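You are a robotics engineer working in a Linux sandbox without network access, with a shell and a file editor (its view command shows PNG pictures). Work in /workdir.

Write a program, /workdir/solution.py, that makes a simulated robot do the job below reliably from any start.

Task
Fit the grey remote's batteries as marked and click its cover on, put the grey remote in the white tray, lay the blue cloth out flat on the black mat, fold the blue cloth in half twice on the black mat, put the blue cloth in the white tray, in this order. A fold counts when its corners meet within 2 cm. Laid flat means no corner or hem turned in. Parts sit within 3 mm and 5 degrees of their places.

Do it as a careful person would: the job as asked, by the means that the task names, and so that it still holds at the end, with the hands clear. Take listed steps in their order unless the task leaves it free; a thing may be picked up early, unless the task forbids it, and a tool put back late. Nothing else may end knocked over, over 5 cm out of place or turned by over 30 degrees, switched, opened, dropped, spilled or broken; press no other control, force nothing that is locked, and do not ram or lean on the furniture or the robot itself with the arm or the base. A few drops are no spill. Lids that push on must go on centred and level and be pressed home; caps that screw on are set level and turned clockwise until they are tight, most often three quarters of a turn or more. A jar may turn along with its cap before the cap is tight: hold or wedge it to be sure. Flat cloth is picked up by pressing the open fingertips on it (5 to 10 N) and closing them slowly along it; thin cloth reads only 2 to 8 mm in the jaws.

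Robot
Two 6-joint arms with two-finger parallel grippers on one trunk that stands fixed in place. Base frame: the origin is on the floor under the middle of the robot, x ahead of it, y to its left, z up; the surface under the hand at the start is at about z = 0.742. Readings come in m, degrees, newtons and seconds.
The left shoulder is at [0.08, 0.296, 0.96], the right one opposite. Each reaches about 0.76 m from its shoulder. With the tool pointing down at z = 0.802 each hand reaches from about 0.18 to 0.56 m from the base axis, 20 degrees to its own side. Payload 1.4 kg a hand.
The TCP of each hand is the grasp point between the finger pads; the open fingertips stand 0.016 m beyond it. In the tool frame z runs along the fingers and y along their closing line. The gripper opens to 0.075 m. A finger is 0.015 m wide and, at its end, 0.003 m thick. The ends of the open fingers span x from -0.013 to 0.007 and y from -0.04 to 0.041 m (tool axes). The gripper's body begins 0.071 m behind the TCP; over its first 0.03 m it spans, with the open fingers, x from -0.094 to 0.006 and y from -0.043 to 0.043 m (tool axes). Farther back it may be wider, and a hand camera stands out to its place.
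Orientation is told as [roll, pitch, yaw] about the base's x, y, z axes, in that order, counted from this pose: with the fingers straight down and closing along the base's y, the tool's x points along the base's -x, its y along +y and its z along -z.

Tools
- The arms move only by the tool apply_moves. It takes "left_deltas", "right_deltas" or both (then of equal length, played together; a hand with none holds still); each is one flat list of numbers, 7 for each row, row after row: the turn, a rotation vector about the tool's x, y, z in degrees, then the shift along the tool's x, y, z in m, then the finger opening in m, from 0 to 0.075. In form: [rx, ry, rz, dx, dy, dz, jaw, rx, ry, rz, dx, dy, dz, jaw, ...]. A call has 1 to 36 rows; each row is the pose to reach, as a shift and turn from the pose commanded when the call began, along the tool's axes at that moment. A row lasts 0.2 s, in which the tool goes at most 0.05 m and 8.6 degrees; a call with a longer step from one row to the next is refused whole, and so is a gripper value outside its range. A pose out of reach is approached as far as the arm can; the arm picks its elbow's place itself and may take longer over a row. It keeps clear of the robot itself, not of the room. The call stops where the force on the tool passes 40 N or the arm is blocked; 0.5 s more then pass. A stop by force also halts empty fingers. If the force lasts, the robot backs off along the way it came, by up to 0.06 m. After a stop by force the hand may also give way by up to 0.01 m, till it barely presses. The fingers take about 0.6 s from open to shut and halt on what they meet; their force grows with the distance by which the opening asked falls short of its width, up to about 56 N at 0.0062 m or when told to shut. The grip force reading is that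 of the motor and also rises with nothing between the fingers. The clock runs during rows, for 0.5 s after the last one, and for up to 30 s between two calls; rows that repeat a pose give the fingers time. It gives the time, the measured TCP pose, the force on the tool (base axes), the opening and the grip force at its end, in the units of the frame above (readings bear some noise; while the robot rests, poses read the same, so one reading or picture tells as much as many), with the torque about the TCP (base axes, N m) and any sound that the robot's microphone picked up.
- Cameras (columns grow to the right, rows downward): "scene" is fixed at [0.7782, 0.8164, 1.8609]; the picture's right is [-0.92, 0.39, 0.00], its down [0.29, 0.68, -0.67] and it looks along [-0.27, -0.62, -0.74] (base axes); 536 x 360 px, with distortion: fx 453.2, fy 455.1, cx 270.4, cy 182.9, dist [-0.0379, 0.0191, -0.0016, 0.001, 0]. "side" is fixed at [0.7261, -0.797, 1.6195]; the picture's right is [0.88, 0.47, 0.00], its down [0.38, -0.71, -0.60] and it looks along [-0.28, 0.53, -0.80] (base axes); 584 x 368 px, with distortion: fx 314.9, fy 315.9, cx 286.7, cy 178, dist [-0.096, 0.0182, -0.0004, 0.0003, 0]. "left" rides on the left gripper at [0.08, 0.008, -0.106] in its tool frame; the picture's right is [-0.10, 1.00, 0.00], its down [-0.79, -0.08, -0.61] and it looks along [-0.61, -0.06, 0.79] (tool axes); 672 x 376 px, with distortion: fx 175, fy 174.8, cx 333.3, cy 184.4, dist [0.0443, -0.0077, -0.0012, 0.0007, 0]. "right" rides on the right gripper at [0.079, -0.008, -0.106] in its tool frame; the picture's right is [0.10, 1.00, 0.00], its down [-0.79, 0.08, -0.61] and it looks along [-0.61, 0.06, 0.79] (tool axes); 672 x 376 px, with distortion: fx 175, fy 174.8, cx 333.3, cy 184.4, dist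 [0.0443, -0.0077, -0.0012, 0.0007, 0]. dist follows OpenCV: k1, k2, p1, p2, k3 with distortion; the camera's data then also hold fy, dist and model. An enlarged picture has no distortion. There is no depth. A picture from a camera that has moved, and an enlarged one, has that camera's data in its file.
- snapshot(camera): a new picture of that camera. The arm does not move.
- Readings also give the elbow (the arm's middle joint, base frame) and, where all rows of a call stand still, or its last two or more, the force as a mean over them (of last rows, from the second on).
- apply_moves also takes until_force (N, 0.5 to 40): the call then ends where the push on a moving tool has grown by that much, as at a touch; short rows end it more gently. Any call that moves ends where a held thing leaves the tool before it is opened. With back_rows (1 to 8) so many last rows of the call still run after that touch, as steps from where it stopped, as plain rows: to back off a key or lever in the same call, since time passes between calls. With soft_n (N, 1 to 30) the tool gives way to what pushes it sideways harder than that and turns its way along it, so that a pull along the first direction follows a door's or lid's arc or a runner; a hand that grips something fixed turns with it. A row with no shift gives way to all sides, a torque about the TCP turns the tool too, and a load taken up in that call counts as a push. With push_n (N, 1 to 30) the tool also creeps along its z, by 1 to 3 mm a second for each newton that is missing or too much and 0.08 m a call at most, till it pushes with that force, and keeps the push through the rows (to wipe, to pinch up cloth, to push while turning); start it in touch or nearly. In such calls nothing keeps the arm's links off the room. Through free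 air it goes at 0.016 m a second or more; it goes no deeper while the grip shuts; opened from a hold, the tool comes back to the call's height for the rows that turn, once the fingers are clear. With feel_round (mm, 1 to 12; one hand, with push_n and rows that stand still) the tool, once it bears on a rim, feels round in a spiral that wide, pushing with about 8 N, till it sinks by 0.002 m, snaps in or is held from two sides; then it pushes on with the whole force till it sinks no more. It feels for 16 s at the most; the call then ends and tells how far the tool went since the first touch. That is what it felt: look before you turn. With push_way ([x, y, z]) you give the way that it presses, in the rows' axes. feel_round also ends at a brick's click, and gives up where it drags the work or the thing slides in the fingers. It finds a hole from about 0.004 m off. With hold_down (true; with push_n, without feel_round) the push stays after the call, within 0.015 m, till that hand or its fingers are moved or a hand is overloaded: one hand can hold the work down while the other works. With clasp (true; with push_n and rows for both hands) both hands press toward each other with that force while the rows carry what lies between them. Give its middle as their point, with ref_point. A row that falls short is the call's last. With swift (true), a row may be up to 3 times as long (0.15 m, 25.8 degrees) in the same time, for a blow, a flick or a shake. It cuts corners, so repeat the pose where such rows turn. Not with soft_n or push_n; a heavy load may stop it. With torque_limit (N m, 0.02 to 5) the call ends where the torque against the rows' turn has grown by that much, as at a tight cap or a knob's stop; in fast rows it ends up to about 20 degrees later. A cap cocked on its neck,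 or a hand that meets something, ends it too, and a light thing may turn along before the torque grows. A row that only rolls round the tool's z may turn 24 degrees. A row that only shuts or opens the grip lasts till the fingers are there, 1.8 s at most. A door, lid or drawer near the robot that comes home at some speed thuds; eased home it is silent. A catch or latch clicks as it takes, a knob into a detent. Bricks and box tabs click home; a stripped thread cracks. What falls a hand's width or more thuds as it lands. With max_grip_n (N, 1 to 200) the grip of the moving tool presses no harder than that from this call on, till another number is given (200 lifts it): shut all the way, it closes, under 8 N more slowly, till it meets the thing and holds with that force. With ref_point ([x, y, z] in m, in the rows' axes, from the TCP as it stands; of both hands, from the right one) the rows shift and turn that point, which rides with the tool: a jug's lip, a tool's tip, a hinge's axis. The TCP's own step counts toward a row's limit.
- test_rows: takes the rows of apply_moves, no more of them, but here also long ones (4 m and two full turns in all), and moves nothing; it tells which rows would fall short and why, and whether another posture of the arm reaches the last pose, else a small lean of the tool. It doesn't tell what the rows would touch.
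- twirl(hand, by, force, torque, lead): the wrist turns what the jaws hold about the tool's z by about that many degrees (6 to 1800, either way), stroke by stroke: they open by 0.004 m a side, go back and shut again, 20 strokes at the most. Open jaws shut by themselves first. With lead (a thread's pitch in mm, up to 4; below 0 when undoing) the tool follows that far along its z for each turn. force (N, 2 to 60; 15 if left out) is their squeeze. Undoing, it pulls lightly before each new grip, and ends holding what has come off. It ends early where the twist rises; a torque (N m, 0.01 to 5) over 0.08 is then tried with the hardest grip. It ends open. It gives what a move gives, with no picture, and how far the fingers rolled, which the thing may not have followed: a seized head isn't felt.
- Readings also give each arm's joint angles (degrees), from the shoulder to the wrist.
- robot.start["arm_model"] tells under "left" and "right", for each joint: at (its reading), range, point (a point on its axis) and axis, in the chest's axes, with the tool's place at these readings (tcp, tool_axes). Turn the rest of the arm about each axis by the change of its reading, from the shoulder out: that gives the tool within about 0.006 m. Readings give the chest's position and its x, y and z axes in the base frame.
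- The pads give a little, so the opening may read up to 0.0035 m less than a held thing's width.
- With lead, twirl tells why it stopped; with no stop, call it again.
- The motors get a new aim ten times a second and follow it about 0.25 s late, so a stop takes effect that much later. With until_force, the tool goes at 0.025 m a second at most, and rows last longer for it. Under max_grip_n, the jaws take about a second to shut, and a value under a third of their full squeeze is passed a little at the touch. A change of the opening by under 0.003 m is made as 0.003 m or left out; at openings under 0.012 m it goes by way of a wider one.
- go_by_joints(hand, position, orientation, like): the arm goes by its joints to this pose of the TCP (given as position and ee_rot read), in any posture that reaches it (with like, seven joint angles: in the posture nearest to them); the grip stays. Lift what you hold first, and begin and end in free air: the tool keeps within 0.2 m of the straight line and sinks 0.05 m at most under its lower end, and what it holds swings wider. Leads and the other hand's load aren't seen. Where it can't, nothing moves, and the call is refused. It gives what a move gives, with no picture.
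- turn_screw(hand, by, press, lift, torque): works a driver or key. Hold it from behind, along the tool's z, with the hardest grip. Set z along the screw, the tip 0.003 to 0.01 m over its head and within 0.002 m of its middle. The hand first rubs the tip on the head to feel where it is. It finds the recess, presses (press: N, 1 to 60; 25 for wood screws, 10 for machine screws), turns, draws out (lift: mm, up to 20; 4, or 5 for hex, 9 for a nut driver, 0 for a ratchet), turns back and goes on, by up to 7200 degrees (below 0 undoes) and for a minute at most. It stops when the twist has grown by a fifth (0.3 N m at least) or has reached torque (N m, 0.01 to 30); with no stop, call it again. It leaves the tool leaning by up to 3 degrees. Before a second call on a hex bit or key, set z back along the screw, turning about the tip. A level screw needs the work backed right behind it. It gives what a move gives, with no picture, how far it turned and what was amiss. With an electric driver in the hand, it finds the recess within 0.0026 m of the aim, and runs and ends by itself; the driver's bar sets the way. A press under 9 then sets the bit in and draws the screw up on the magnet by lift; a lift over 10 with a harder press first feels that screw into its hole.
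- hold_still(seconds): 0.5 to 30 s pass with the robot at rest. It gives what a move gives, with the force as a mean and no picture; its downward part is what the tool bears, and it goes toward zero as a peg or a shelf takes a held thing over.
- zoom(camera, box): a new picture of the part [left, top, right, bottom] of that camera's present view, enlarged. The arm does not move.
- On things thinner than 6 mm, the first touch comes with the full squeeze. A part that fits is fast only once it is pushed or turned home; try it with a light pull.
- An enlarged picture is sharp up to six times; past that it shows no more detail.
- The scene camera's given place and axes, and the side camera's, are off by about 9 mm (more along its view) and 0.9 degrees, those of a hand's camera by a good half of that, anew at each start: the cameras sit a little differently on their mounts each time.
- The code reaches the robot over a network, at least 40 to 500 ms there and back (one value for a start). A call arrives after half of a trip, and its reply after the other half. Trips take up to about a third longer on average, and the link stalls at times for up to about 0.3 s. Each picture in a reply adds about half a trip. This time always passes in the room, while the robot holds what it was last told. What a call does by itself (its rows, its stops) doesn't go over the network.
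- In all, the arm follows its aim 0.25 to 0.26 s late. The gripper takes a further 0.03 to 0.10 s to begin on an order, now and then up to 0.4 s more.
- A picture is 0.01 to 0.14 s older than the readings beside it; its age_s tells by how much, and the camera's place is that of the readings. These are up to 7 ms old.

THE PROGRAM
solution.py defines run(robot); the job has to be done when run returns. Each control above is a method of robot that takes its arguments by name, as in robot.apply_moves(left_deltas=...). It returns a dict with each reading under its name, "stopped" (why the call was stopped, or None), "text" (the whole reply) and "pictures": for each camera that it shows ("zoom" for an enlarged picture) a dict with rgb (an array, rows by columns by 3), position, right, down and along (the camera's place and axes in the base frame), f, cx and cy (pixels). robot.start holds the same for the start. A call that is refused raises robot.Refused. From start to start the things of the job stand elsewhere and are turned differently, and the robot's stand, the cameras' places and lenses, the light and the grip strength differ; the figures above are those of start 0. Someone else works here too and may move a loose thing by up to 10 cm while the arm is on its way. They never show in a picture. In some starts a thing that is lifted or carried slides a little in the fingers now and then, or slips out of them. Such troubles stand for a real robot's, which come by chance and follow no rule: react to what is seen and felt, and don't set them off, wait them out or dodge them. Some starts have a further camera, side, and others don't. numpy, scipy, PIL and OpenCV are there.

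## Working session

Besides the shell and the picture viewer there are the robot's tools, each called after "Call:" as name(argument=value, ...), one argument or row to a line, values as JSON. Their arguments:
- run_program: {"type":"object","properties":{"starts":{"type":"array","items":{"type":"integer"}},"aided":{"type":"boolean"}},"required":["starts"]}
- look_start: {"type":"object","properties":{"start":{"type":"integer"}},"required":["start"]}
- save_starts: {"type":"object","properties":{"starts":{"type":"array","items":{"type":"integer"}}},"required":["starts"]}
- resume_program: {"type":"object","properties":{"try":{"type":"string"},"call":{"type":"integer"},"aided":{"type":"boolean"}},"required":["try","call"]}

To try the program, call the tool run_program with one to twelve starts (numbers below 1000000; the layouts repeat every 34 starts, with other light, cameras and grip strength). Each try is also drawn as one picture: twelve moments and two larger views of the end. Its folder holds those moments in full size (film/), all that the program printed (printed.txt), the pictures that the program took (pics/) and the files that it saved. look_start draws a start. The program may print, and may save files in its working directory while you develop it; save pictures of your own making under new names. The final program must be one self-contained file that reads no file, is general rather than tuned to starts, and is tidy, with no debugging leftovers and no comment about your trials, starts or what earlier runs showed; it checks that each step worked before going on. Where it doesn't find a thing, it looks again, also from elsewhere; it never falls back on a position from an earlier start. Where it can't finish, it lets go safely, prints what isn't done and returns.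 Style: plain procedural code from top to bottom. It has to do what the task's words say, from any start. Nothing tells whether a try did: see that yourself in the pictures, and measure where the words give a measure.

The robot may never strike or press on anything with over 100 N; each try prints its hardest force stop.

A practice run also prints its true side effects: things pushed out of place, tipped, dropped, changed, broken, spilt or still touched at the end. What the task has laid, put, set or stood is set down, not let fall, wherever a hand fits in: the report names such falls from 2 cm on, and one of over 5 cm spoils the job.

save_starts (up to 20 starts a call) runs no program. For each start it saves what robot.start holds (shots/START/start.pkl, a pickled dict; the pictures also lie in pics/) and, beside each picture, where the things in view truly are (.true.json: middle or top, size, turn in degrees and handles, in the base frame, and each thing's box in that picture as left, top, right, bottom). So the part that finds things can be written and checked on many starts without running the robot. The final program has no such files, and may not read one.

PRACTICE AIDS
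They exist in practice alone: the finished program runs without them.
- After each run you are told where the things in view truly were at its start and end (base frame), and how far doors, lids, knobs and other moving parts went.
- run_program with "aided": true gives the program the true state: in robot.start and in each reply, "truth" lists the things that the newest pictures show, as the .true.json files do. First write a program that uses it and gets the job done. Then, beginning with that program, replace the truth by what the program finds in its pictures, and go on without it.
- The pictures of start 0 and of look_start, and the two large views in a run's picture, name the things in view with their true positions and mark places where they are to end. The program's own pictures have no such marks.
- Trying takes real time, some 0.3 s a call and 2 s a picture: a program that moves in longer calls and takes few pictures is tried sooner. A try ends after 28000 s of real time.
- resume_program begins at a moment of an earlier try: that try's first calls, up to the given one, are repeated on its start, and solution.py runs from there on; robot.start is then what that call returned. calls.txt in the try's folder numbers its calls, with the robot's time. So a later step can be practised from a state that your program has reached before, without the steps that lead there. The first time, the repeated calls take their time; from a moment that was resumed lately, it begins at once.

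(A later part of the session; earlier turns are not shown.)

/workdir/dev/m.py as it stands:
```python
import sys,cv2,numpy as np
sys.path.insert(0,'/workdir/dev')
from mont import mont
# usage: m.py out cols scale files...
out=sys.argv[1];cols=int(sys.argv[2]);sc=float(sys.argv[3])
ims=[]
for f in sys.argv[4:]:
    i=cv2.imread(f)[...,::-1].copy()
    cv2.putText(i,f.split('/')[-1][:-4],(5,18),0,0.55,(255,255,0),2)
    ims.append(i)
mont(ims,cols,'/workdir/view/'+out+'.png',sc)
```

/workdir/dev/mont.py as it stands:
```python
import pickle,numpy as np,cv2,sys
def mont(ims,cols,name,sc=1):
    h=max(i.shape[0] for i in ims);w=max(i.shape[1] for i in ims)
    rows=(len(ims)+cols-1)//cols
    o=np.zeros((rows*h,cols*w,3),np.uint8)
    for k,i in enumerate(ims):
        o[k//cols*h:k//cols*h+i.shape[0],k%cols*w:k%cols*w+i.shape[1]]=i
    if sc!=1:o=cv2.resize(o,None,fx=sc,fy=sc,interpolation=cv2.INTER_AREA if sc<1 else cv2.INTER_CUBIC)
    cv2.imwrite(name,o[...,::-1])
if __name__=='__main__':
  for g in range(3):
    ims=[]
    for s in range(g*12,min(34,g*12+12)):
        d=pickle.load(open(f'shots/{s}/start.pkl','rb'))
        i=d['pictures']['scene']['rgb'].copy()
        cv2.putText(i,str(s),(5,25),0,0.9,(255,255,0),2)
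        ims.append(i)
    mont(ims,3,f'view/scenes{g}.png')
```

```bash
cd /workdir
for s in 36 42 44; do echo == $s; sed -n '/STATE stowed/,$p' runs/101_start$s/log.txt | grep -v "  rect\|>> .*left tool\|  bottom\|  apart\|  hem \|toward\|span \|STATE" | sed 's/ top [0-9]* d / d /; s/\[\[.*\]\] open/open/' | cut -c1-150 | grep -v "SURVEY\|^  \|taken\|hung\|draped\|placed\|swept\|pinned\|stroked\|off open" ; done
```

```text
== 36
[  396| 471]   now open 0.26 d [93, 118, 133, 139, 168, 169]
[  422| 514]   nip left 0.05 gap 0.0036 in 0 up -4
[  443| 593]   now open 0.28 d [41, 100, 118, 127, 143, 168]
[  443| 593] pair 2.21 left [(4, -115), (7, 40)] stalls 0
[  464| 641]   nip left 0.04 gap 0.002 in -8 up -0
[  469| 661] MISHAP the cloth is not where it was
[  477| 680]   now open 0.29 d [44, 127, 149, 155, 161, 169]
[  477| 681] pair 2.06 left [(3, -71), (7, 89)] stalls 1
[  499| 740]   nip left 0.04 gap 0.0032 in -9 up 2
[  520| 823]   nip right 0.04 gap 0.0022 in 3 up -1
[  552| 951]   now open 0.34 d [46, 57, 95, 226, 255, 257]
[  552| 951] pair 3.78 left [(3, -88), (4, 92)] stalls 0
[  574|1008]   nip left 0.04 gap 0.0026 in -5 up -1
[  593|1072]   nip right 0.04 gap 0.0028 in -5 up -3
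[  620|1179]   now open 0.43 d [84, 111, 194, 232, 282, 348]
[  620|1180] pair 1.78 left [(2, -70), (0, 90)] stalls 0
[  640|1216]   nip left 0.04 gap 0.0002 in 3 up -1
[  657|1260]   nip left 0.05 gap 0.0022 in 0 up -1
[  678|1332]   nip right 0.04 gap 0.0022 in 6 up -2
[  708|1417]   now open 0.73 d [176, 253, 254, 299, 336, 358]
[  708|1417] pair 2.11 left [(4, -105), (7, 75)] stalls 0
[  730|1461]   nip left 0.04 gap 0.0022 in 1 up -2
[  750|1523]   nip right 0.04 gap 0.0018 in -7 up -1
[  780|1616]   now open 0.73 d [177, 272, 283, 309, 359, 376]
[  780|1617] pair 2.31 left [(1, -65), (0, 50)] stalls 1
[  802|1653]   nip left 0.04 gap 0.0016 in 2 up -4
[  821|1708]   nip right 0.04 gap 0.0022 in 1 up -3
[  852|1792]   now open 0.88 d [214, 256, 277, 284, 351, 375]
[  852|1792] pair 1.53 left [(4, -85), (5, 115)] stalls 0
[  872|1826]   nip left 0.04 gap 0.002 in -7 up -3
[  892|1876]   nip right 0.04 gap 0.0022 in 4 up -2
[  916|1937]   now open 0.96 d [281, 288, 295, 307, 412, 416]
[  916|1937]   flaws [ 6.  7. 16.  2.] 10 slack 9
[  944|1984] smoothed open 0.96 d [287, 292, 294, 308, 416, 419]
[  948|1994]   now open 0.96 d [287, 292, 294, 308, 416, 419]
[  948|1994]   flaws [8. 7. 7. 1.] 5 slack 10
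[  948|1994] pair -0.05 left [(2, -87), (3, 93)] stalls 0
[  968|2024]   nip left 0.04 gap 0.0022 in -1 up -3
[  987|2080]   nip right 0.04 gap 0.0022 in -2 up -1
[ 1012|2160]   now open 0.94 d [284, 286, 289, 300, 403, 417]
[ 1012|2160]   flaws [ 5.  1.  9. -0.] 4 slack 11
[ 1040|2192] smoothed open 0.94 d [282, 286, 290, 303, 402, 419]
[ 1044|2198]   now open 0.94 d [282, 286, 290, 303, 402, 419]
[ 1044|2198]   flaws [ 8.  4. 10. -1.] 6 slack 12
[ 1044|2198] pair 0.19 left [(3, -91), (4, 89)] stalls 1
[ 1065|2218]   nip left 0.04 gap 0.0022 in 6 up -2
[ 1084|2255]   nip right 0.04 gap 0.0022 in -8 up -1
[ 1109|2300]   now open 0.95 d [291, 291, 293, 299, 407, 422]
[ 1109|2300]   flaws [8. 3. 9. 1.] 7 slack 13
[ 1109|2300] pair 1.26 left [(1, -70), (0, 70)] stalls 2
[ 1130|2318]   nip left 0.04 gap 0.0018 in 8 up -4
[ 1151|2350]   nip right 0.04 gap 0.0022 in 3 up -2
[ 1180|2399]   now open 0.93 d [267, 278, 299, 305, 383, 426]
[ 1180|2399]   flaws [ 7.  2.  3. 15.] 8 slack 14
[ 1180|2399]   cannot smooth [0.6168 0.0903 0.744 ]
[ 1184|2404]   now open 0.93 d [267, 278, 299, 305, 383, 426]
[ 1184|2404]   flaws [ 7.  3.  3. 15.] 8 slack 15
[ 1184|2404] pair 0.64 left [(5, -89), (6, 91)] stalls 3
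[ 1206|2423]   nip left 0.04 gap 0.0022 in -2 up -2
[ 1224|2453]   nip right 0.04 gap 0.0022 in 2 up -1
[ 1252|2512]   now open 0.93 d [276, 281, 285, 305, 392, 419]
[ 1252|2512]   flaws [ 5. -9. 14. 12.] 7 slack 16
[ 1252|2512] pair 0.35 left [(3, -92), (4, 88)] stalls 4
[ 1274|2533]   nip left 0.04 gap 0.0022 in -9 up -2
[ 1292|2566]   nip right 0.04 gap 0.0024 in -0 up -1
[ 1317|2610]   now open 0.93 d [271, 285, 289, 306, 388, 425]
[ 1317|2610]   flaws [ 3. -1. 12.  5.] 8 slack 17
[ 1317|2610] pair 1.83 left [(2, -52), (0, 63)] stalls 5
[ 1339|2628]   nip left 0.04 gap 0.0018 in -1 up -4
[ 1358|2659]   nip right 0.04 gap 0.0022 in 4 up -2
[ 1382|2700]   now open 0.89 d [247, 286, 297, 317, 399, 409]
[ 1382|2700] pair 0.03 left [(3, -83), (4, 97)] stalls 6
[ 1403|2724]   nip left 0.04 gap 0.0022 in -2 up -3
[ 1423|2758]   nip right 0.04 gap 0.0018 in -1 up -1
[ 1447|2799]   now open 0.93 d [290, 299, 300, 303, 415, 428]
[ 1447|2799]   flaws [  3. -13.  12.   4.] 5 slack 18
[ 1447|2799] pair 0.16 left [(3, -92), (4, 88)] stalls 7
[ 1468|2820]   nip left 0.04 gap 0.0022 in 0 up -2
[ 1487|2852]   nip right 0.04 gap 0.0018 in -4 up -1
[ 1512|2892]   now open 0.92 d [291, 297, 299, 302, 412, 429]
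[ 1512|2892]   flaws [  5. -11.  10.   6.] 5 slack 18
[ 1512|2892] draw out right 4 -8 -1.72
[ 1532|2908]   nip right 0.04 gap 0.002 in 1 up -1
[ 1548|2933] GIVING UP Traceback (most recent call last):
<run_path>.Failed: too many mishaps

== 42
[  514| 582]   now open 0.26 d [59, 104, 129, 139, 152, 160]
[  548| 670]   nip left 0.05 gap 0.0035 in 0 up -4
[  568| 751]   now open 0.28 d [33, 40, 142, 162, 169, 184]
[  568| 752] pair 2.11 left [(3, -29), (5, 61)] stalls 0
[  593| 795]   nip left 0.04 gap 0.0022 in 1 up -3
[  610| 859]    >> 345 MEET
[  616| 883]    >> 349 MEET
[  620| 894]   nip right 0.04 gap 0.0024 in 7 up -2
[  665|1035]   now open 0.9 d [279, 294, 299, 312, 399, 437]
[  665|1035]   flaws [ 16. -11.   8.   7.] 6 slack 9
[  695|1090] smoothed open 0.91 d [279, 297, 302, 312, 403, 437]
[  700|1100]   now open 0.91 d [279, 297, 302, 312, 403, 437]
[  700|1100]   flaws [ 19. -17.   8.   7.] 6 slack 10
[  700|1100] pair 1.02 left [(2, -94), (5, 86)] stalls 0
[  725|1135]   nip left 0.04 gap 0.0024 in -2 up -3
[  747|1194]   nip right 0.04 gap 0.0022 in -5 up -0
[  779|1296]   now open 0.9 d [272, 276, 295, 314, 381, 434]
[  779|1296]   flaws [ 9. -9.  7.  4.] 12 slack 11
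[  809|1344] smoothed open 0.91 d [276, 279, 295, 314, 387, 433]
[  814|1353]   now open 0.91 d [276, 279, 295, 314, 387, 433]
[  814|1353]   flaws [ 11. -10.   8.   4.] 15 slack 12
[  814|1353] pair 0.52 left [(1, -67), (0, 73)] stalls 1
[  837|1389]   nip left 0.04 gap 0.0016 in 3 up -4
[  858|1448]   nip right 0.04 gap 0.0022 in 6 up -4
[  884|1518]   now open 0.92 d [275, 280, 287, 292, 379, 422]
[  884|1518]   flaws [26. 11. 11. 14.] 13 slack 13
[  915|1571] smoothed open 0.93 d [274, 279, 287, 291, 376, 422]
[  944|1627] smoothed open 0.94 d [274, 287, 288, 298, 376, 432]
[  976|1682] smoothed open 0.96 d [276, 288, 288, 297, 378, 433]
[ 1003|1732] smoothed open 0.97 d [282, 288, 288, 297, 378, 437]
[ 1008|1741]   now open 0.97 d [282, 288, 288, 297, 378, 437]
[ 1008|1741]   flaws [23. -3.  9.  5.] 5 slack 14
[ 1008|1741] pair 1.38 left [(1, -71), (0, 44)] stalls 0
[ 1032|1779]   nip left 0.04 gap 0.0016 in 1 up -5
[ 1054|1839]   nip right 0.04 gap 0.0022 in 3 up -3
[ 1080|1903]   now open 0.95 d [282, 287, 295, 302, 396, 427]
[ 1080|1903]   flaws [16. 13. 10.  4.] 6 slack 15
[ 1110|1937] smoothed open 0.96 d [285, 288, 300, 302, 404, 426]
[ 1139|1990] smoothed open 0.97 d [288, 297, 302, 305, 404, 439]
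[ 1171|2034] smoothed open 0.95 d [284, 285, 304, 309, 410, 426]
[ 1175|2042]   now open 0.95 d [284, 285, 304, 309, 410, 426]
[ 1175|2042]   flaws [15. -1.  9.  3.] 6 slack 16
[ 1198|2075]   nip left 0.04 gap 0.0019 in -6 up -3
[ 1218|2135]   nip right 0.04 gap 0.0016 in -4 up -1
[ 1252|2214]   now open 0.49 d [6, 11, 278, 284, 288, 294]
[ 1280|2242]   nip right 0.04 gap 0.0024 in -11 up -1
[ 1284|2256]   behind [1.   0.   0.94] [1. 0. 1.]
[ 1284|2258] lifted open 0.45 d [19, 155, 196, 205, 286, 298]
[ 1294|2270] back open 0.5 d [12, 19, 286, 291, 298, 302]
[ 1294|2270] MISHAP a layer stayed behind
[ 1301|2276]   now open 0.5 d [12, 19, 286, 291, 298, 302]
[ 1330|2311]   nip right 0.04 gap 0.0027 in -4 up -1
[ 1335|2324]   behind [0.   0.   0.13] [1. 0. 1.]
[ 1335|2326] lifted open 0.38 d [19, 29, 203, 212, 222, 232]
[ 1409|2472]   now open 0.27 d [18, 21, 32, 33, 34, 37]
[ 1418|2477] MISHAP the corners do not lie together
[ 1424|2484]   now open 0.27 d [18, 21, 32, 33, 34, 37]
[ 1433|2489] MISHAP the corners do not lie together
[ 1439|2497]   now open 0.27 d [18, 21, 32, 33, 34, 37]
[ 1449|2501] MISHAP the corners do not lie together
[ 1455|2509]   now open 0.27 d [18, 21, 32, 33, 34, 37]
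[ 1455|2509] pair 2.29 right [(4, -39), (0, 116)] stalls 0
[ 1481|2542]   nip right 0.04 gap 0.0014 in 3 up 2
[ 1504|2592]   nip left 0.04 gap 0.0035 in 2 up -1
[ 1535|2667]   now open 0.21 d [13, 17, 18, 24, 38, 42]
[ 1535|2667] pair 3.83 left [(2, -62), (0, 118)] stalls 1
[ 1559|2708]   nip left 0.04 gap 0.0019 in -5 up -1
[ 1568|2729] MISHAP the cloth is not where it was
[ 1576|2741]   now open 0.21 d [4, 12, 14, 42, 42, 45]
[ 1576|2741] draw out left 3 -30 -0.87
[ 1600|2773]   nip left 0.04 gap 0.0019 in -4 up -1
[ 1622|2812]   now open 0.21 d [13, 32, 54, 59, 85, 89]
[ 1622|2812] pair 3.11 right [(5, -4), (7, 126)] stalls 0
[ 1648|2842]   nip right 0.04 gap 0.0032 in -0 up 1
[ 1668|2884]   nip left 0.04 gap 0.0019 in -8 up -2
[ 1700|2944]   now open 0.35 d [26, 66, 186, 207, 249, 271]
[ 1700|2944] draw out right 6 30 -0.75
[ 1724|2970]   nip right 0.04 gap 0.0024 in 4 up 1
[ 1742|3004] GIVING UP Traceback (most recent call last):
<run_path>.Failed: too many mishaps

== 44
[  326| 428]   now open 0.2 d [75, 123, 134, 155, 171, 171]
[  348| 474]   nip left 0.05 gap 0.0032 in 0 up -8
[  370| 526]   now open 0.38 d [30, 71, 113, 130, 184, 200]
[  370| 526] pair 1.85 left [(5, -102), (6, 8)] stalls 0
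[  389| 566]   nip left 0.04 gap 0.002 in -0 up 1
[  401| 612]    >> 287 MEET
[  408| 636]    >> 292 MEET
[  410| 639]   nip right 0.04 gap 0.002 in -10 up 0
[  435| 729]   now open 0.47 d [147, 173, 197, 210, 241, 268]
[  435| 729] pair 2.16 right [(3, -98), (1, 82)] stalls 0
[  452| 772]   nip right 0.04 gap 0.002 in -3 up -0
[  459| 794] MISHAP the cloth is not where it was
[  465| 809]   now open 0.47 d [142, 163, 199, 210, 231, 267]
[  465| 810] pair 3.1 left [(2, -131), (4, 49)] stalls 1
[  475| 821] MISHAP the cloth has moved
[  481| 832]   now open 0.47 d [142, 163, 199, 210, 231, 267]
[  481| 832] draw out right 2 18 -1.2
[  499| 873]   nip right 0.04 gap 0.0018 in -1 up -0
[  518| 928]   now open 0.5 d [38, 178, 200, 219, 254, 410]
[  518| 928] pair 1.45 left [(2, -100), (0, 80)] stalls 0
[  525| 937] MISHAP the cloth has moved
[  531| 948]   now open 0.5 d [38, 178, 200, 219, 254, 410]
[  531| 948] pair 0.98 left [(3, -100), (0, 80)] stalls 1
[  538| 955] MISHAP the cloth has moved
[  544| 964]   now open 0.5 d [38, 178, 200, 219, 254, 410]
[  544| 965] draw out right 0 -18 -1.82
[  561| 998]   nip right 0.04 gap 0.002 in -4 up -0
[  580|1055]   now open 0.46 d [39, 173, 189, 243, 268, 431]
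[  580|1055] pair 1.74 left [(4, -100), (0, 80)] stalls 0
[  600|1097]   nip left 0.04 gap 0.0022 in 11 up -7
[  617|1150]   nip right 0.04 gap 0.002 in -2 up -1
[  644|1220]   now open 0.8 d [158, 270, 270, 309, 316, 422]
[  644|1220] pair 0.47 left [(3, -120), (4, 60)] stalls 0
[  662|1258]   nip left 0.04 gap 0.002 in -5 up -5
[  679|1307]   nip right 0.04 gap 0.0018 in -0 up -1
[  704|1374]   now open 0.95 d [285, 294, 301, 311, 412, 429]
[  704|1374]   flaws [ 4.  1.  7. 12.] 12 slack 9
[  727|1406] smoothed open 0.96 d [299, 304, 305, 311, 431, 431]
[  731|1412]   now open 0.96 d [299, 304, 305, 311, 431, 431]
[  731|1412]   flaws [2. 3. 3. 9.] 4 slack 10
[  747|1441]   nip left 0.04 gap 0.0022 in -8 up -4
[  762|1479]   nip right 0.04 gap 0.0025 in 1 up -1
[  789|1577]   now open 0.46 d [8, 10, 295, 297, 304, 306]
[  809|1623]   nip right 0.04 gap 0.0067 in -4 up -1
[  812|1637]   behind [0.94 0.   0.74] [1. 0. 1.]
[  812|1638] lifted open 0.41 d [10, 156, 233, 241, 292, 301]
[  818|1655] back open 0.45 d [13, 24, 285, 297, 305, 317]
[  818|1655] MISHAP a layer stayed behind
[  823|1663]   now open 0.45 d [13, 24, 285, 297, 305, 317]
[  842|1706]   nip right 0.04 gap 0.0065 in -6 up -1
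[  846|1720]   behind [0.68 0.   0.69] [1. 0. 1.]
[  846|1721] lifted open 0.41 d [25, 169, 207, 223, 281, 302]
[  852|1741] back open 0.44 d [28, 39, 270, 297, 304, 331]
[  852|1741] MISHAP a layer stayed behind
[  857|1748]   now open 0.44 d [28, 39, 270, 297, 304, 331]
[  857|1748] pair 0.28 left [(1, -87), (0, 93)] stalls 0
[  874|1788]   nip left 0.04 gap 0.002 in 1 up -5
[  891|1845]   nip right 0.04 gap 0.0022 in -12 up 0
[  917|1912]   now open 0.51 d [18, 33, 290, 295, 308, 313]
[  917|1912] pair 0.14 left [(2, -91), (4, 89)] stalls 0
[  935|1940]   nip left 0.04 gap 0.0027 in -1 up -3
[  952|2008]   nip right 0.04 gap 0.0018 in -1 up -1
[  976|2079]   now open 0.53 d [28, 195, 214, 242, 283, 302]
[  976|2079] pair 2.05 left [(4, -79), (2, 101)] stalls 0
[  993|2113]   nip left 0.04 gap 0.0022 in -4 up -5
[ 1012|2177]   nip right 0.04 gap 0.0022 in 0 up -1
[ 1036|2228]   now open 0.61 d [81, 202, 245, 260, 317, 338]
[ 1036|2228] pair 0.61 left [(2, -106), (3, 74)] stalls 0
[ 1054|2247]   nip left 0.04 gap 0.0025 in -0 up -5
[ 1071|2281]   nip right 0.04 gap 0.0018 in -2 up -1
[ 1094|2320]   now open 0.92 d [283, 290, 299, 308, 404, 430]
[ 1094|2320]   flaws [-9. -5. 23.  9.] 23 slack 10
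[ 1117|2342] smoothed open 0.9 d [269, 287, 304, 308, 405, 419]
[ 1140|2364] smoothed open 0.91 d [271, 291, 308, 309, 404, 429]
[ 1143|2369]   now open 0.91 d [271, 291, 308, 309, 404, 429]
[ 1143|2369] pair 0.4 left [(2, -72), (0, 68)] stalls 0
[ 1150|2372] MISHAP the cloth has moved
[ 1150|2372] GIVING UP Traceback (most recent call last):
<run_path>.Failed: too many mishaps
```

```bash
cd /workdir; for s in 37 38 40 41; do echo == $s; sed -n '/STATE stowed/,$p' runs/101_start$s/log.txt | grep  "now\|MISHAP\|smoothed\|nip right 0.0[47]" | sed 's/ top [0-9]* d / d /; s/\[\[.*\]\] open/open/' | cut -c16-100 | grep -v "nip" | tr '\n' ';' | cut -c1-1500; echo;  tac runs/101_start$s/log.txt | sed '/STATE fold1/q' | tac | grep "\]\] open\|hem\|nip\|depth\|in tray" | cut -c15-200; done
```

```text
== 37
now open 0.25 d [89, 94, 126, 149, 157, 159];now open 0.27 d [12, 73, 107, 109, 147, 154];now open 0.45 d [2, 224, 225, 230, 266, 268];now open 0.81 d [210, 240, 240, 307, 328, 370];now open 0.81 d [230, 230, 245, 291, 332, 368];now open 0.83 d [203, 283, 288, 295, 367, 385];now open 0.91 d [271, 291, 291, 296, 402, 411];oothed open 0.91 d [271, 291, 293, 300, 402, 415];oothed open 0.93 d [275, 293, 297, 311, 404, 426];oothed open 0.91 d [274, 276, 303, 309, 405, 415];now open 0.91 d [274, 276, 303, 309, 405, 415];now open 0.97 d [295, 301, 306, 307, 424, 431];oothed open 0.97 d [293, 301, 306, 308, 425, 429];now open 0.97 d [293, 301, 306, 308, 425, 429];now open 0.94 d [264, 267, 299, 306, 384, 417];oothed open 0.94 d [264, 267, 299, 306, 384, 417];oothed open 0.95 d [269, 276, 301, 308, 398, 417];oothed open 0.94 d [270, 280, 292, 312, 384, 429];now open 0.94 d [270, 280, 292, 312, 384, 429];now open 0.95 d [284, 295, 301, 308, 418, 422];oothed open 0.95 d [285, 297, 301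, 306, 417, 424];oothed open 0.92 d [277, 281, 307, 309, 413, 416];now open 0.92 d [277, 281, 307, 309, 413, 416];now open 0.48 d [16, 28, 288, 291, 303, 304];now open 0.27 d [16, 17, 18, 22, 33, 35];

 nip right 0.04 gap 0.0023 in 5 up -2
aken [[347, 73, 37], [335, 60, 48], [317, -187, 26], [333, -201, 9]] open 0.46 top 48 d [21, 27, 249, 262, 264, 276]
 hem 0.037 left [327. 102. 744.] right [ 337. -200.  744.] end [ 369. -152.  744.]
ifted [[350, -12, 111], [340, -26, 103], [318, -187, 28], [333, -202, 9]] open 0.37 top 114 d [19, 28, 179, 196, 200, 216]
laced [[363, -164, 35], [348, -177, 36], [319, -189, 28], [332, -203, 8]] open 0.26 top 44 d [20, 28, 32, 41, 51, 57]
wept [[363, -164, 35], [348, -177, 36], [319, -189, 28], [332, -203, 8]] open 0.26 top 40 d [20, 28, 32, 41, 51, 57]
inned [[363, -164, 35], [348, -177, 37], [320, -189, 29], [332, -203, 8]] open 0.25 top 42 d [20, 28, 31, 42, 50, 57]
ff [[359, -189, 13], [342, -199, 15], [321, -189, 30], [331, -203, 6]] open 0.26 top 40 d [15, 20, 28, 30, 32, 42]
troked [[352, -202, 17], [340, -201, 9], [321, -196, 26], [328, -204, 1]] open 0.26 top 40 d [14, 15, 26, 27, 29, 33]
troked [[367, -202, 11], [345, -203, 10], [329, -202, 25], [329, -205, 3]] open 0.27 top 36 d [18, 22, 22, 22, 39, 40]
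troked [[356, -202, 13], [341, -206, 8], [322, -208, 18], [327, -209, 1]] open 0.27 top 36 d [16, 16, 18, 22, 32, 35]
 now [[356, -202, 14], [341, -206, 8], [322, -208, 18], [327, -209, 1]] open 0.27 top 35 d [16, 17, 18, 22, 33, 35]
 nip right 0.075 gap 0.0046 in 0 up -3
aken [[346, -189, 33], [338, -199, 36], [325, -206, 32], [332, -211, 17]] open 0.22 top 44 d [13, 15, 17, 23, 27, 31]
 depth 18
ifted [[377, -159, 108], [369, -169, 111], [356, -177, 107], [363, -181, 93]] open 0.17 top 119 d [13, 16, 16, 22, 28, 30]
laced [[432, -528, 32], [422, -536, 34], [408, -542, 30], [414, -547, 16]] open 0.23 top 42 d [13, 16, 16, 23, 28, 31]
ff [[434, -542, 22], [426, -545, 22], [407, -543, 24], [410, -546, 3]] open 0.25 top 32 d [9, 19, 21, 25, 27, 31]
played [[444, -558, 14], [433, -561, 12], [409, -555, 14], [414, -564, 3]] open 0.27 top 20 d [12, 15, 21, 25, 33, 35]
 in tray [126.  93.] 0.26
== 38
now open 0.25 d [106, 122, 127, 152, 159, 196];now open 0.22 d [43, 80, 95, 111, 131, 139];now open 0.75 d [145, 255, 282, 291, 303, 409];now open 0.91 d [274, 289, 292, 299, 400, 415];oothed open 0.93 d [274, 289, 297, 313, 414, 414];oothed open 0.93 d [284, 294, 299, 310, 409, 431];now open 0.93 d [284, 294, 299, 310, 409, 431];now open 0.98 d [296, 296, 309, 315, 421, 438];oothed open 0.98 d [294, 297, 309, 315, 420, 438];now open 0.98 d [294, 297, 309, 315, 420, 438];now open 0.5 d [7, 15, 293, 300, 307, 314];now open 0.25 d [8, 15, 21, 24, 31, 31];

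 nip right 0.04 gap 0.0019 in -1 up 3
aken [[336, 102, 15], [348, 105, 28], [295, -178, 1], [311, -195, 5]] open 0.48 top 37 d [18, 24, 283, 289, 297, 302]
 hem 0.03 left [332. 117. 744.] right [ 314. -194.  744.] end [ 350. -156.  744.]
ifted [[328, 27, 100], [341, 12, 120], [295, -178, 1], [311, -195, 5]] open 0.39 top 120 d [24, 28, 228, 229, 238, 241]
laced [[331, -145, 17], [340, -154, 38], [295, -178, 1], [311, -195, 5]] open 0.26 top 38 d [24, 25, 51, 54, 59, 63]
wept [[331, -145, 16], [340, -154, 38], [295, -178, 1], [311, -195, 5]] open 0.26 top 38 d [24, 25, 50, 54, 59, 63]
inned [[331, -145, 16], [339, -153, 38], [295, -178, 1], [311, -195, 5]] open 0.26 top 38 d [24, 25, 50, 54, 60, 62]
ff [[325, -155, 22], [339, -176, 21], [295, -178, 1], [311, -195, 5]] open 0.26 top 36 d [24, 25, 37, 43, 45, 48]
troked [[322, -182, 15], [318, -180, 20], [295, -178, 1], [311, -195, 5]] open 0.26 top 36 d [7, 20, 22, 24, 30, 31]
troked [[329, -182, 9], [328, -173, 12], [294, -178, 1], [311, -195, 5]] open 0.25 top 32 d [10, 22, 24, 28, 36, 36]
troked [[323, -187, 9], [324, -179, 9], [294, -178, 1], [311, -195, 5]] open 0.25 top 28 d [8, 15, 21, 24, 31, 31]
 now [[323, -187, 9], [324, -179, 9], [294, -178, 1], [311, -195, 5]] open 0.25 top 28 d [8, 15, 21, 24, 31, 31]
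 nip right 0.075 gap 0.0035 in 0 up -3
aken [[319, -172, 30], [324, -168, 27], [307, -180, 28], [307, -181, 25]] open 0.21 top 39 d [3, 7, 15, 16, 21, 21]
 depth 14
ifted [[354, -147, 107], [359, -143, 104], [341, -154, 105], [341, -156, 102]] open 0.16 top 116 d [4, 7, 15, 17, 21, 22]
laced [[464, -503, 28], [468, -499, 25], [452, -513, 27], [452, -514, 23]] open 0.23 top 47 d [4, 6, 15, 16, 21, 21]
ff [[458, -509, 14], [462, -502, 16], [442, -509, 3], [454, -522, 9]] open 0.24 top 42 d [7, 14, 19, 19, 22, 25]
played [[469, -530, 10], [474, -523, 10], [449, -525, 6], [464, -537, 7]] open 0.25 top 34 d [9, 9, 17, 20, 21, 25]
 in tray [121.  94.] 0.24
== 40
now open 0.22 d [93, 120, 140, 142, 166, 172];now open 0.23 d [26, 76, 95, 163, 177, 180];SHAP the cloth is not where it was;now open 0.21 d [57, 79, 86, 90, 119, 124];now open 0.19 d [12, 53, 68, 78, 101, 108];now open 0.44 d [58, 154, 168, 227, 228, 284];now open 0.94 d [290, 299, 299, 311, 419, 429];now open 0.97 d [291, 298, 299, 313, 415, 433];oothed open 0.97 d [297, 300, 308, 313, 428, 434];now open 0.97 d [297, 300, 308, 313, 428, 434];now open 0.48 d [19, 25, 286, 296, 301, 311];now open 0.25 d [9, 9, 10, 11, 15, 19];

 nip right 0.04 gap 0.0043 in 1 up -2
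aken [[330, 18, 23], [327, 31, 22], [320, -252, 3], [336, -262, 4]] open 0.46 top 32 d [13, 19, 271, 281, 284, 294]
 hem 0.033 left [328.  48. 744.] right [ 324. -251.  744.] end [ 358. -209.  744.]
ifted [[332, -53, 103], [329, -49, 115], [320, -252, 2], [336, -262, 4]] open 0.37 top 118 d [13, 19, 223, 231, 233, 240]
laced [[336, -211, 23], [332, -203, 32], [319, -252, 4], [336, -262, 4]] open 0.25 top 47 d [13, 20, 48, 54, 58, 65]
wept [[335, -211, 23], [332, -203, 32], [320, -252, 4], [336, -262, 4]] open 0.25 top 42 d [12, 19, 48, 54, 58, 65]
inned [[335, -211, 23], [332, -203, 32], [320, -253, 5], [336, -262, 4]] open 0.25 top 44 d [12, 18, 48, 54, 58, 65]
ff [[335, -243, 20], [327, -248, 13], [320, -256, 1], [336, -263, 4]] open 0.26 top 41 d [12, 16, 18, 20, 26, 27]
troked [[334, -252, 11], [325, -251, 4], [319, -259, 1], [335, -262, 3]] open 0.26 top 39 d [10, 11, 13, 15, 16, 19]
troked [[344, -251, 10], [330, -253, 4], [326, -264, 3], [335, -262, 3]] open 0.25 top 33 d [9, 10, 12, 15, 16, 23]
troked [[333, -250, 9], [328, -254, 3], [326, -266, 1], [334, -263, 2]] open 0.25 top 33 d [9, 9, 11, 12, 15, 19]
 now [[333, -250, 9], [328, -255, 3], [326, -266, 1], [334, -263, 2]] open 0.25 top 32 d [9, 9, 10, 11, 15, 19]
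 nip right 0.075 gap 0.0051 in 0 up -2
aken [[347, -242, 49], [338, -250, 36], [331, -258, 33], [340, -252, 34]] open 0.2 top 49 d [3, 11, 11, 18, 19, 28]
 depth 26
ifted [[379, -213, 125], [370, -221, 112], [362, -229, 109], [371, -223, 110]] open 0.16 top 125 d [3, 11, 12, 18, 20, 28]
laced [[455, -550, 49], [445, -558, 35], [437, -565, 32], [446, -560, 33]] open 0.21 top 49 d [3, 10, 11, 19, 21, 29]
ff [[448, -567, 14], [441, -564, 13], [429, -568, 8], [437, -573, 7]] open 0.25 top 34 d [8, 9, 12, 14, 14, 20]
played [[438, -557, 12], [431, -557, 12], [417, -554, 4], [423, -559, 4]] open 0.26 top 24 d [7, 8, 11, 16, 17, 23]
 in tray [94. 79.] 0.23
== 41
now open 0.25 d [89, 115, 145, 147, 164, 181];now open 0.24 d [52, 67, 69, 93, 94, 133];SHAP the cloth is not where it was;now open 0.33 d [54, 87, 121, 136, 171, 237];now open 0.91 d [264, 286, 290, 315, 387, 428];oothed open 0.94 d [281, 288, 310, 314, 411, 432];oothed open 0.95 d [284, 288, 314, 315, 411, 437];now open 0.95 d [284, 288, 314, 315, 411, 437];now open 0.97 d [300, 300, 314, 318, 421, 450];now open 0.94 d [289, 299, 308, 313, 418, 437];oothed open 0.96 d [297, 300, 312, 315, 431, 434];now open 0.96 d [297, 300, 312, 315, 431, 434];now open 0.49 d [16, 18, 286, 289, 294, 297];now open 0.26 d [18, 20, 20, 26, 28, 40];

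 nip right 0.04 gap 0.003 in 1 up -2
aken [[335, 72, 20], [342, 71, 45], [330, -196, 5], [344, -198, 1]] open 0.46 top 45 d [15, 26, 268, 270, 271, 273]
 hem 0.033 left [327.  97. 744.] right [ 332. -198.  744.] end [ 365. -155.  744.]
ifted [[338, -1, 107], [345, -22, 115], [330, -196, 5], [345, -198, 1]] open 0.37 top 119 d [16, 24, 206, 210, 220, 224]
laced [[346, -156, 24], [352, -172, 39], [322, -193, 4], [345, -198, 1]] open 0.26 top 39 d [23, 24, 47, 48, 48, 51]
wept [[346, -156, 24], [352, -172, 39], [322, -193, 4], [345, -198, 1]] open 0.25 top 39 d [23, 24, 47, 48, 48, 51]
inned [[346, -156, 24], [352, -172, 39], [322, -193, 5], [345, -198, 1]] open 0.25 top 39 d [23, 24, 47, 48, 48, 50]
ff [[335, -171, 25], [351, -182, 9], [321, -194, 5], [345, -198, 1]] open 0.26 top 33 d [19, 25, 25, 33, 34, 37]
troked [[340, -188, 26], [351, -183, 8], [317, -198, 2], [345, -198, 1]] open 0.25 top 46 d [18, 22, 27, 28, 35, 38]
troked [[344, -189, 23], [357, -183, 6], [326, -201, 7], [345, -198, 1]] open 0.25 top 39 d [20, 20, 22, 24, 27, 36]
troked [[341, -193, 18], [352, -180, 7], [320, -203, 2], [345, -198, 1]] open 0.25 top 40 d [18, 20, 20, 26, 28, 40]
 now [[341, -193, 18], [352, -180, 7], [320, -204, 3], [345, -198, 1]] open 0.26 top 40 d [18, 20, 20, 26, 28, 40]
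 nip right 0.075 gap 0.004 in 0 up -3
aken [[352, -190, 38], [360, -180, 30], [335, -203, 35], [346, -195, 15]] open 0.21 top 48 d [15, 22, 24, 24, 25, 34]
 depth 24
ifted [[383, -160, 115], [391, -151, 107], [366, -173, 112], [377, -166, 92]] open 0.16 top 125 d [14, 22, 24, 25, 25, 34]
laced [[410, -525, 39], [420, -517, 31], [390, -533, 36], [403, -529, 16]] open 0.2 top 49 d [15, 22, 24, 24, 26, 34]
ff [[402, -532, 19], [414, -517, 16], [383, -530, 12], [408, -531, 3]] open 0.22 top 38 d [17, 19, 20, 20, 27, 34]
played [[407, -543, 12], [414, -527, 8], [382, -534, 6], [411, -532, 3]] open 0.23 top 27 d [8, 15, 18, 27, 29, 33]
 in tray [112.  79.] 0.22
```

```bash
cd /workdir; ls runs/101_start38/m*.png | tr '\n' ' '; python dev/m.py a 4 0.55 $(ls runs/101_start38/m*.png | tail -24)
```

```text
runs/101_start38/m009.png runs/101_start38/m010.png runs/101_start38/m011.png runs/101_start38/m012.png runs/101_start38/m013.png runs/101_start38/m014.png runs/101_start38/m015.png runs/101_start38/m016.png runs/101_start38/m018.png runs/101_start38/m019.png runs/101_start38/m020.png runs/101_start38/m021.png runs/101_start38/m022.png runs/101_start38/m023.png runs/101_start38/m024.png runs/101_start38/m025.png runs/101_start38/m026.png runs/101_start38/m027.png runs/101_start38/m028.png runs/101_start38/m030.png runs/101_start38/m031.png runs/101_start38/m032.png runs/101_start38/m033.png runs/101_start38/m034.png runs/101_start38/m035.png runs/101_start38/m036.png 
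```

View /workdir/view/a.png

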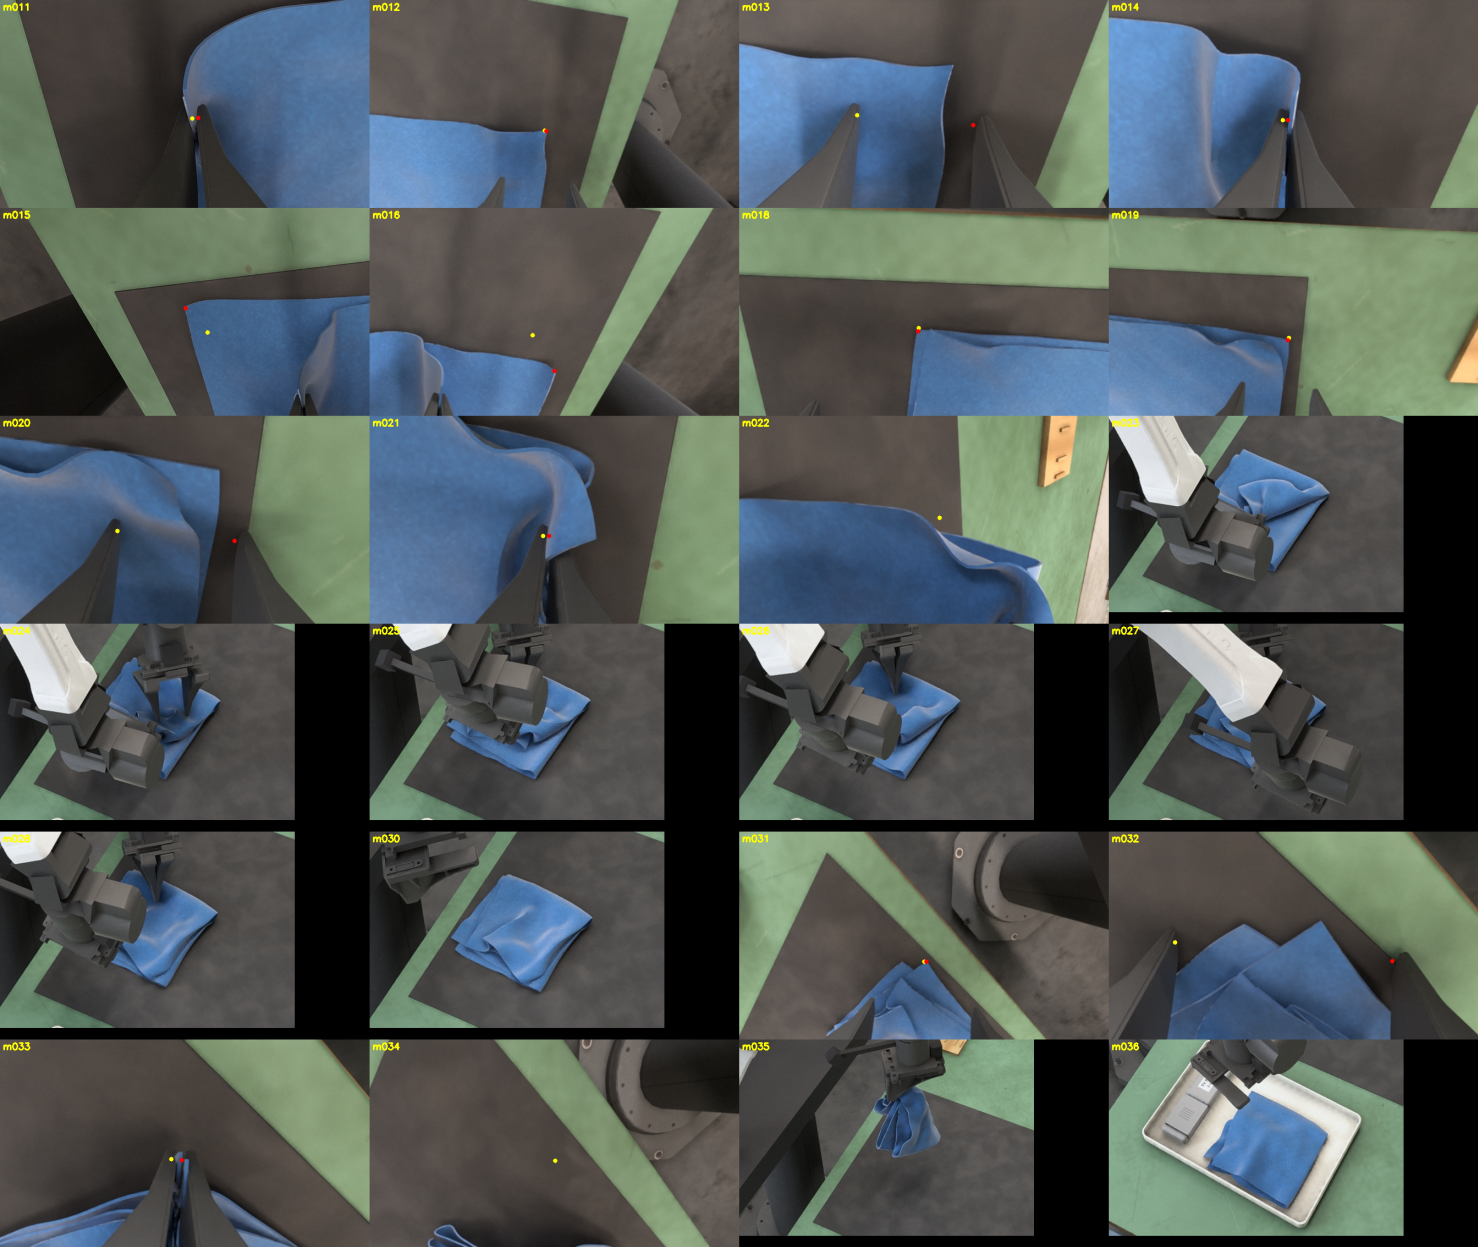

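```bash
cd /workdir; for s in 37 38 40 41 42 44; do echo == $s; grep -B12 -A6 "STATE fold1" runs/101_start$s/log.txt | grep "\]\] open\|hem\|nip\|bottom\|>>" | cut -c15-150 | sed 's/ open.* d / d /'; done
```

```text
== 37
 nip left 0.04 gap 0.0019 in -5 up -3
 nip right 0.04 gap 0.0021 in 1 up -1
aken [[607, 88, 1], [361, 78, 51], [352, -190, 37], [626, -192, 5]] d [251, 269, 276, 281, 379, 381]
ung [[277, 85, 60], [284, 89, 365], [284, -203, 359], [296, -204, 61]] d [290, 292, 298, 305, 415, 422]
raped [[337, 101, 12], [407, 80, 94], [406, -194, 83], [334, -198, 12]] d [101, 110, 274, 299, 299, 311]
 bottom [[332.0, 96.0], [331.0, -194.0]] [0.027 0.032]
laced [[335, 102, 2], [340, 90, 37], [352, -178, 30], [335, -198, 13]] d [31, 37, 268, 282, 289, 300]
 now [[334, 103, 1], [323, 102, 13], [317, -186, 27], [333, -201, 9]] d [16, 28, 288, 291, 303, 304]
 nip right 0.04 gap 0.0023 in 5 up -2
aken [[347, 73, 37], [335, 60, 48], [317, -187, 26], [333, -201, 9]] d [21, 27, 249, 262, 264, 276]
 hem 0.037 left [327. 102. 744.] right [ 337. -200.  744.] end [ 369. -152.  744.]
ifted [[350, -12, 111], [340, -26, 103], [318, -187, 28], [333, -202, 9]] d [19, 28, 179, 196, 200, 216]
laced [[363, -164, 35], [348, -177, 36], [319, -189, 28], [332, -203, 8]] d [20, 28, 32, 41, 51, 57]
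== 38
 nip left 0.04 gap 0.0021 in -4 up -3
 nip right 0.04 gap 0.0018 in -7 up -1
aken [[614, 122, 1], [341, 83, 18], [358, -202, 27], [639, -192, 1]] d [276, 282, 286, 315, 406, 413]
ung [[290, 114, 59], [289, 86, 338], [288, -215, 349], [286, -198, 44]] d [280, 301, 305, 312, 409, 439]
raped [[332, 118, 8], [406, 85, 64], [406, -208, 75], [317, -195, 13]] d [98, 109, 293, 298, 313, 341]
 bottom [[331.0, 113.0], [313.0, -190.0]] [0.027 0.024]
laced [[332, 118, 8], [358, 103, 13], [325, -188, 20], [317, -195, 14]] d [12, 30, 293, 300, 306, 313]
 now [[331, 118, 3], [336, 104, 3], [310, -189, 5], [311, -196, 4]] d [7, 15, 293, 300, 307, 314]
 nip right 0.04 gap 0.0019 in -1 up 3
aken [[336, 102, 15], [348, 105, 28], [295, -178, 1], [311, -195, 5]] d [18, 24, 283, 289, 297, 302]
 hem 0.03 left [332. 117. 744.] right [ 314. -194.  744.] end [ 350. -156.  744.]
ifted [[328, 27, 100], [341, 12, 120], [295, -178, 1], [311, -195, 5]] d [24, 28, 228, 229, 238, 241]
laced [[331, -145, 17], [340, -154, 38], [295, -178, 1], [311, -195, 5]] d [24, 25, 51, 54, 59, 63]
== 40
 nip left 0.04 gap 0.0023 in -3 up -3
 nip right 0.04 gap 0.002 in 1 up -1
aken [[625, 51, 1], [349, 27, 43], [344, -255, 14], [636, -249, 10]] d [280, 284, 292, 300, 400, 415]
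ung [[269, 32, 61], [284, 36, 361], [279, -255, 331], [295, -249, 58]] d [274, 282, 293, 300, 394, 416]
raped [[327, 49, 10], [407, 30, 88], [395, -253, 61], [336, -262, 5]] d [82, 113, 285, 311, 312, 314]
 bottom [[325.0, 45.0], [337.0, -259.0]] [0.028 0.033]
laced [[327, 49, 10], [339, 29, 30], [366, -245, 8], [337, -262, 5]] d [31, 34, 276, 292, 297, 311]
 now [[326, 49, 6], [331, 33, 24], [320, -252, 3], [336, -262, 4]] d [19, 25, 286, 296, 301, 311]
 nip right 0.04 gap 0.0043 in 1 up -2
aken [[330, 18, 23], [327, 31, 22], [320, -252, 3], [336, -262, 4]] d [13, 19, 271, 281, 284, 294]
 hem 0.033 left [328.  48. 744.] right [ 324. -251.  744.] end [ 358. -209.  744.]
ifted [[332, -53, 103], [329, -49, 115], [320, -252, 2], [336, -262, 4]] d [13, 19, 223, 231, 233, 240]
laced [[336, -211, 23], [332, -203, 32], [319, -252, 4], [336, -262, 4]] d [13, 20, 48, 54, 58, 65]
== 41
 nip left 0.04 gap 0.0023 in 1 up -2
  >> 482 MEET
 nip right 0.04 gap 0.0017 in -5 up -1
aken [[607, 118, 1], [336, 92, 46], [328, -188, 19], [618, -197, 4]] d [276, 281, 290, 315, 406, 415]
ung [[273, 62, 56], [283, 88, 362], [282, -209, 348], [314, -187, 55]] d [253, 296, 297, 307, 399, 413]
raped [[326, 98, 5], [408, 82, 91], [406, -207, 76], [345, -198, 1]] d [97, 120, 289, 297, 301, 323]
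 bottom [[328.0, 96.0], [343.0, -209.0]] [0.032 0.026]
laced [[326, 98, 5], [344, 84, 35], [356, -200, 17], [345, -198, 1]] d [20, 38, 284, 285, 297, 300]
 now [[326, 98, 5], [333, 90, 19], [330, -196, 5], [345, -198, 1]] d [16, 18, 286, 289, 294, 297]
 nip right 0.04 gap 0.003 in 1 up -2
aken [[335, 72, 20], [342, 71, 45], [330, -196, 5], [344, -198, 1]] d [15, 26, 268, 270, 271, 273]
 hem 0.033 left [327.  97. 744.] right [ 332. -198.  744.] end [ 365. -155.  744.]
ifted [[338, -1, 107], [345, -22, 115], [330, -196, 5], [345, -198, 1]] d [16, 24, 206, 210, 220, 224]
laced [[346, -156, 24], [352, -172, 39], [322, -193, 4], [345, -198, 1]] d [23, 24, 47, 48, 48, 51]
== 42
 nip left 0.04 gap 0.0019 in -6 up -3
 nip right 0.04 gap 0.0016 in -4 up -1
aken [[622, 94, 2], [355, 58, 33], [377, -219, 27], [633, -199, 1]] d [258, 271, 278, 293, 380, 398]
ung [[300, 94, 55], [284, 86, 350], [285, -208, 346], [287, -205, 70]] d [276, 294, 296, 300, 404, 420]
raped [[331, 98, 12], [406, 79, 78], [407, -206, 75], [345, -196, 18]] d [85, 102, 285, 288, 295, 320]
 bottom [[328.0, 94.0], [342.0, -204.0]] [0.025 0.027]
laced [[333, 96, 14], [347, 79, 23], [359, -194, 19], [345, -196, 18]] d [14, 24, 273, 275, 292, 292]
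 now [[330, 97, 12], [332, 87, 9], [341, -191, 17], [345, -196, 18]] d [6, 11, 278, 284, 288, 294]
 nip right 0.04 gap 0.0024 in -11 up -1
aken [[328, 98, 5], [338, 73, 30], [327, -187, 18], [342, -198, 19]] d [19, 37, 260, 271, 285, 297]
 hem 0.02 left [332.  95. 744.] right [ 347. -205.  744.] end [ 379. -174.  744.]
ifted [[328, 99, 5], [345, -14, 109], [327, -187, 18], [342, -198, 19]] d [19, 155, 196, 205, 286, 298]
ack [[328, 99, 5], [336, 104, 13], [327, -187, 18], [342, -198, 18]] d [12, 19, 286, 291, 298, 302]
== 44
 nip left 0.04 gap 0.0022 in -8 up -4
 nip right 0.04 gap 0.0025 in 1 up -1
aken [[372, 98, 18], [370, -196, 27], [647, -209, 3], [643, 96, 14]] d [271, 278, 294, 305, 400, 413]
ung [[309, 90, 331], [317, -209, 346], [309, -218, 66], [338, 80, 67]] d [266, 280, 299, 299, 402, 406]
raped [[441, 82, 74], [438, -204, 74], [373, -223, 6], [363, 77, 1]] d [96, 107, 286, 300, 300, 320]
 bottom [[353.0, 88.0], [372.0, -221.0]] [0.022 0.032]
laced [[366, 84, 1], [400, -206, 22], [373, -223, 6], [362, 77, 1]] d [8, 36, 286, 293, 300, 307]
 now [[354, 82, 1], [378, -214, 6], [373, -223, 6], [362, 81, 1]] d [8, 10, 295, 297, 304, 306]
 nip right 0.04 gap 0.0067 in -4 up -1
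aken [[373, 85, 17], [378, -214, 6], [373, -223, 6], [363, 80, 1]] d [10, 20, 294, 299, 303, 308]
 hem 0.027 left [359.  85. 744.] right [ 375. -222.  744.] end [ 408. -183.  744.]
ifted [[380, -14, 126], [378, -214, 6], [373, -223, 6], [364, 78, 1]] d [10, 156, 233, 241, 292, 301]
ack [[358, 94, 2], [360, -203, 4], [373, -223, 6], [362, 82, 1]] d [13, 24, 285, 297, 305, 317]
```

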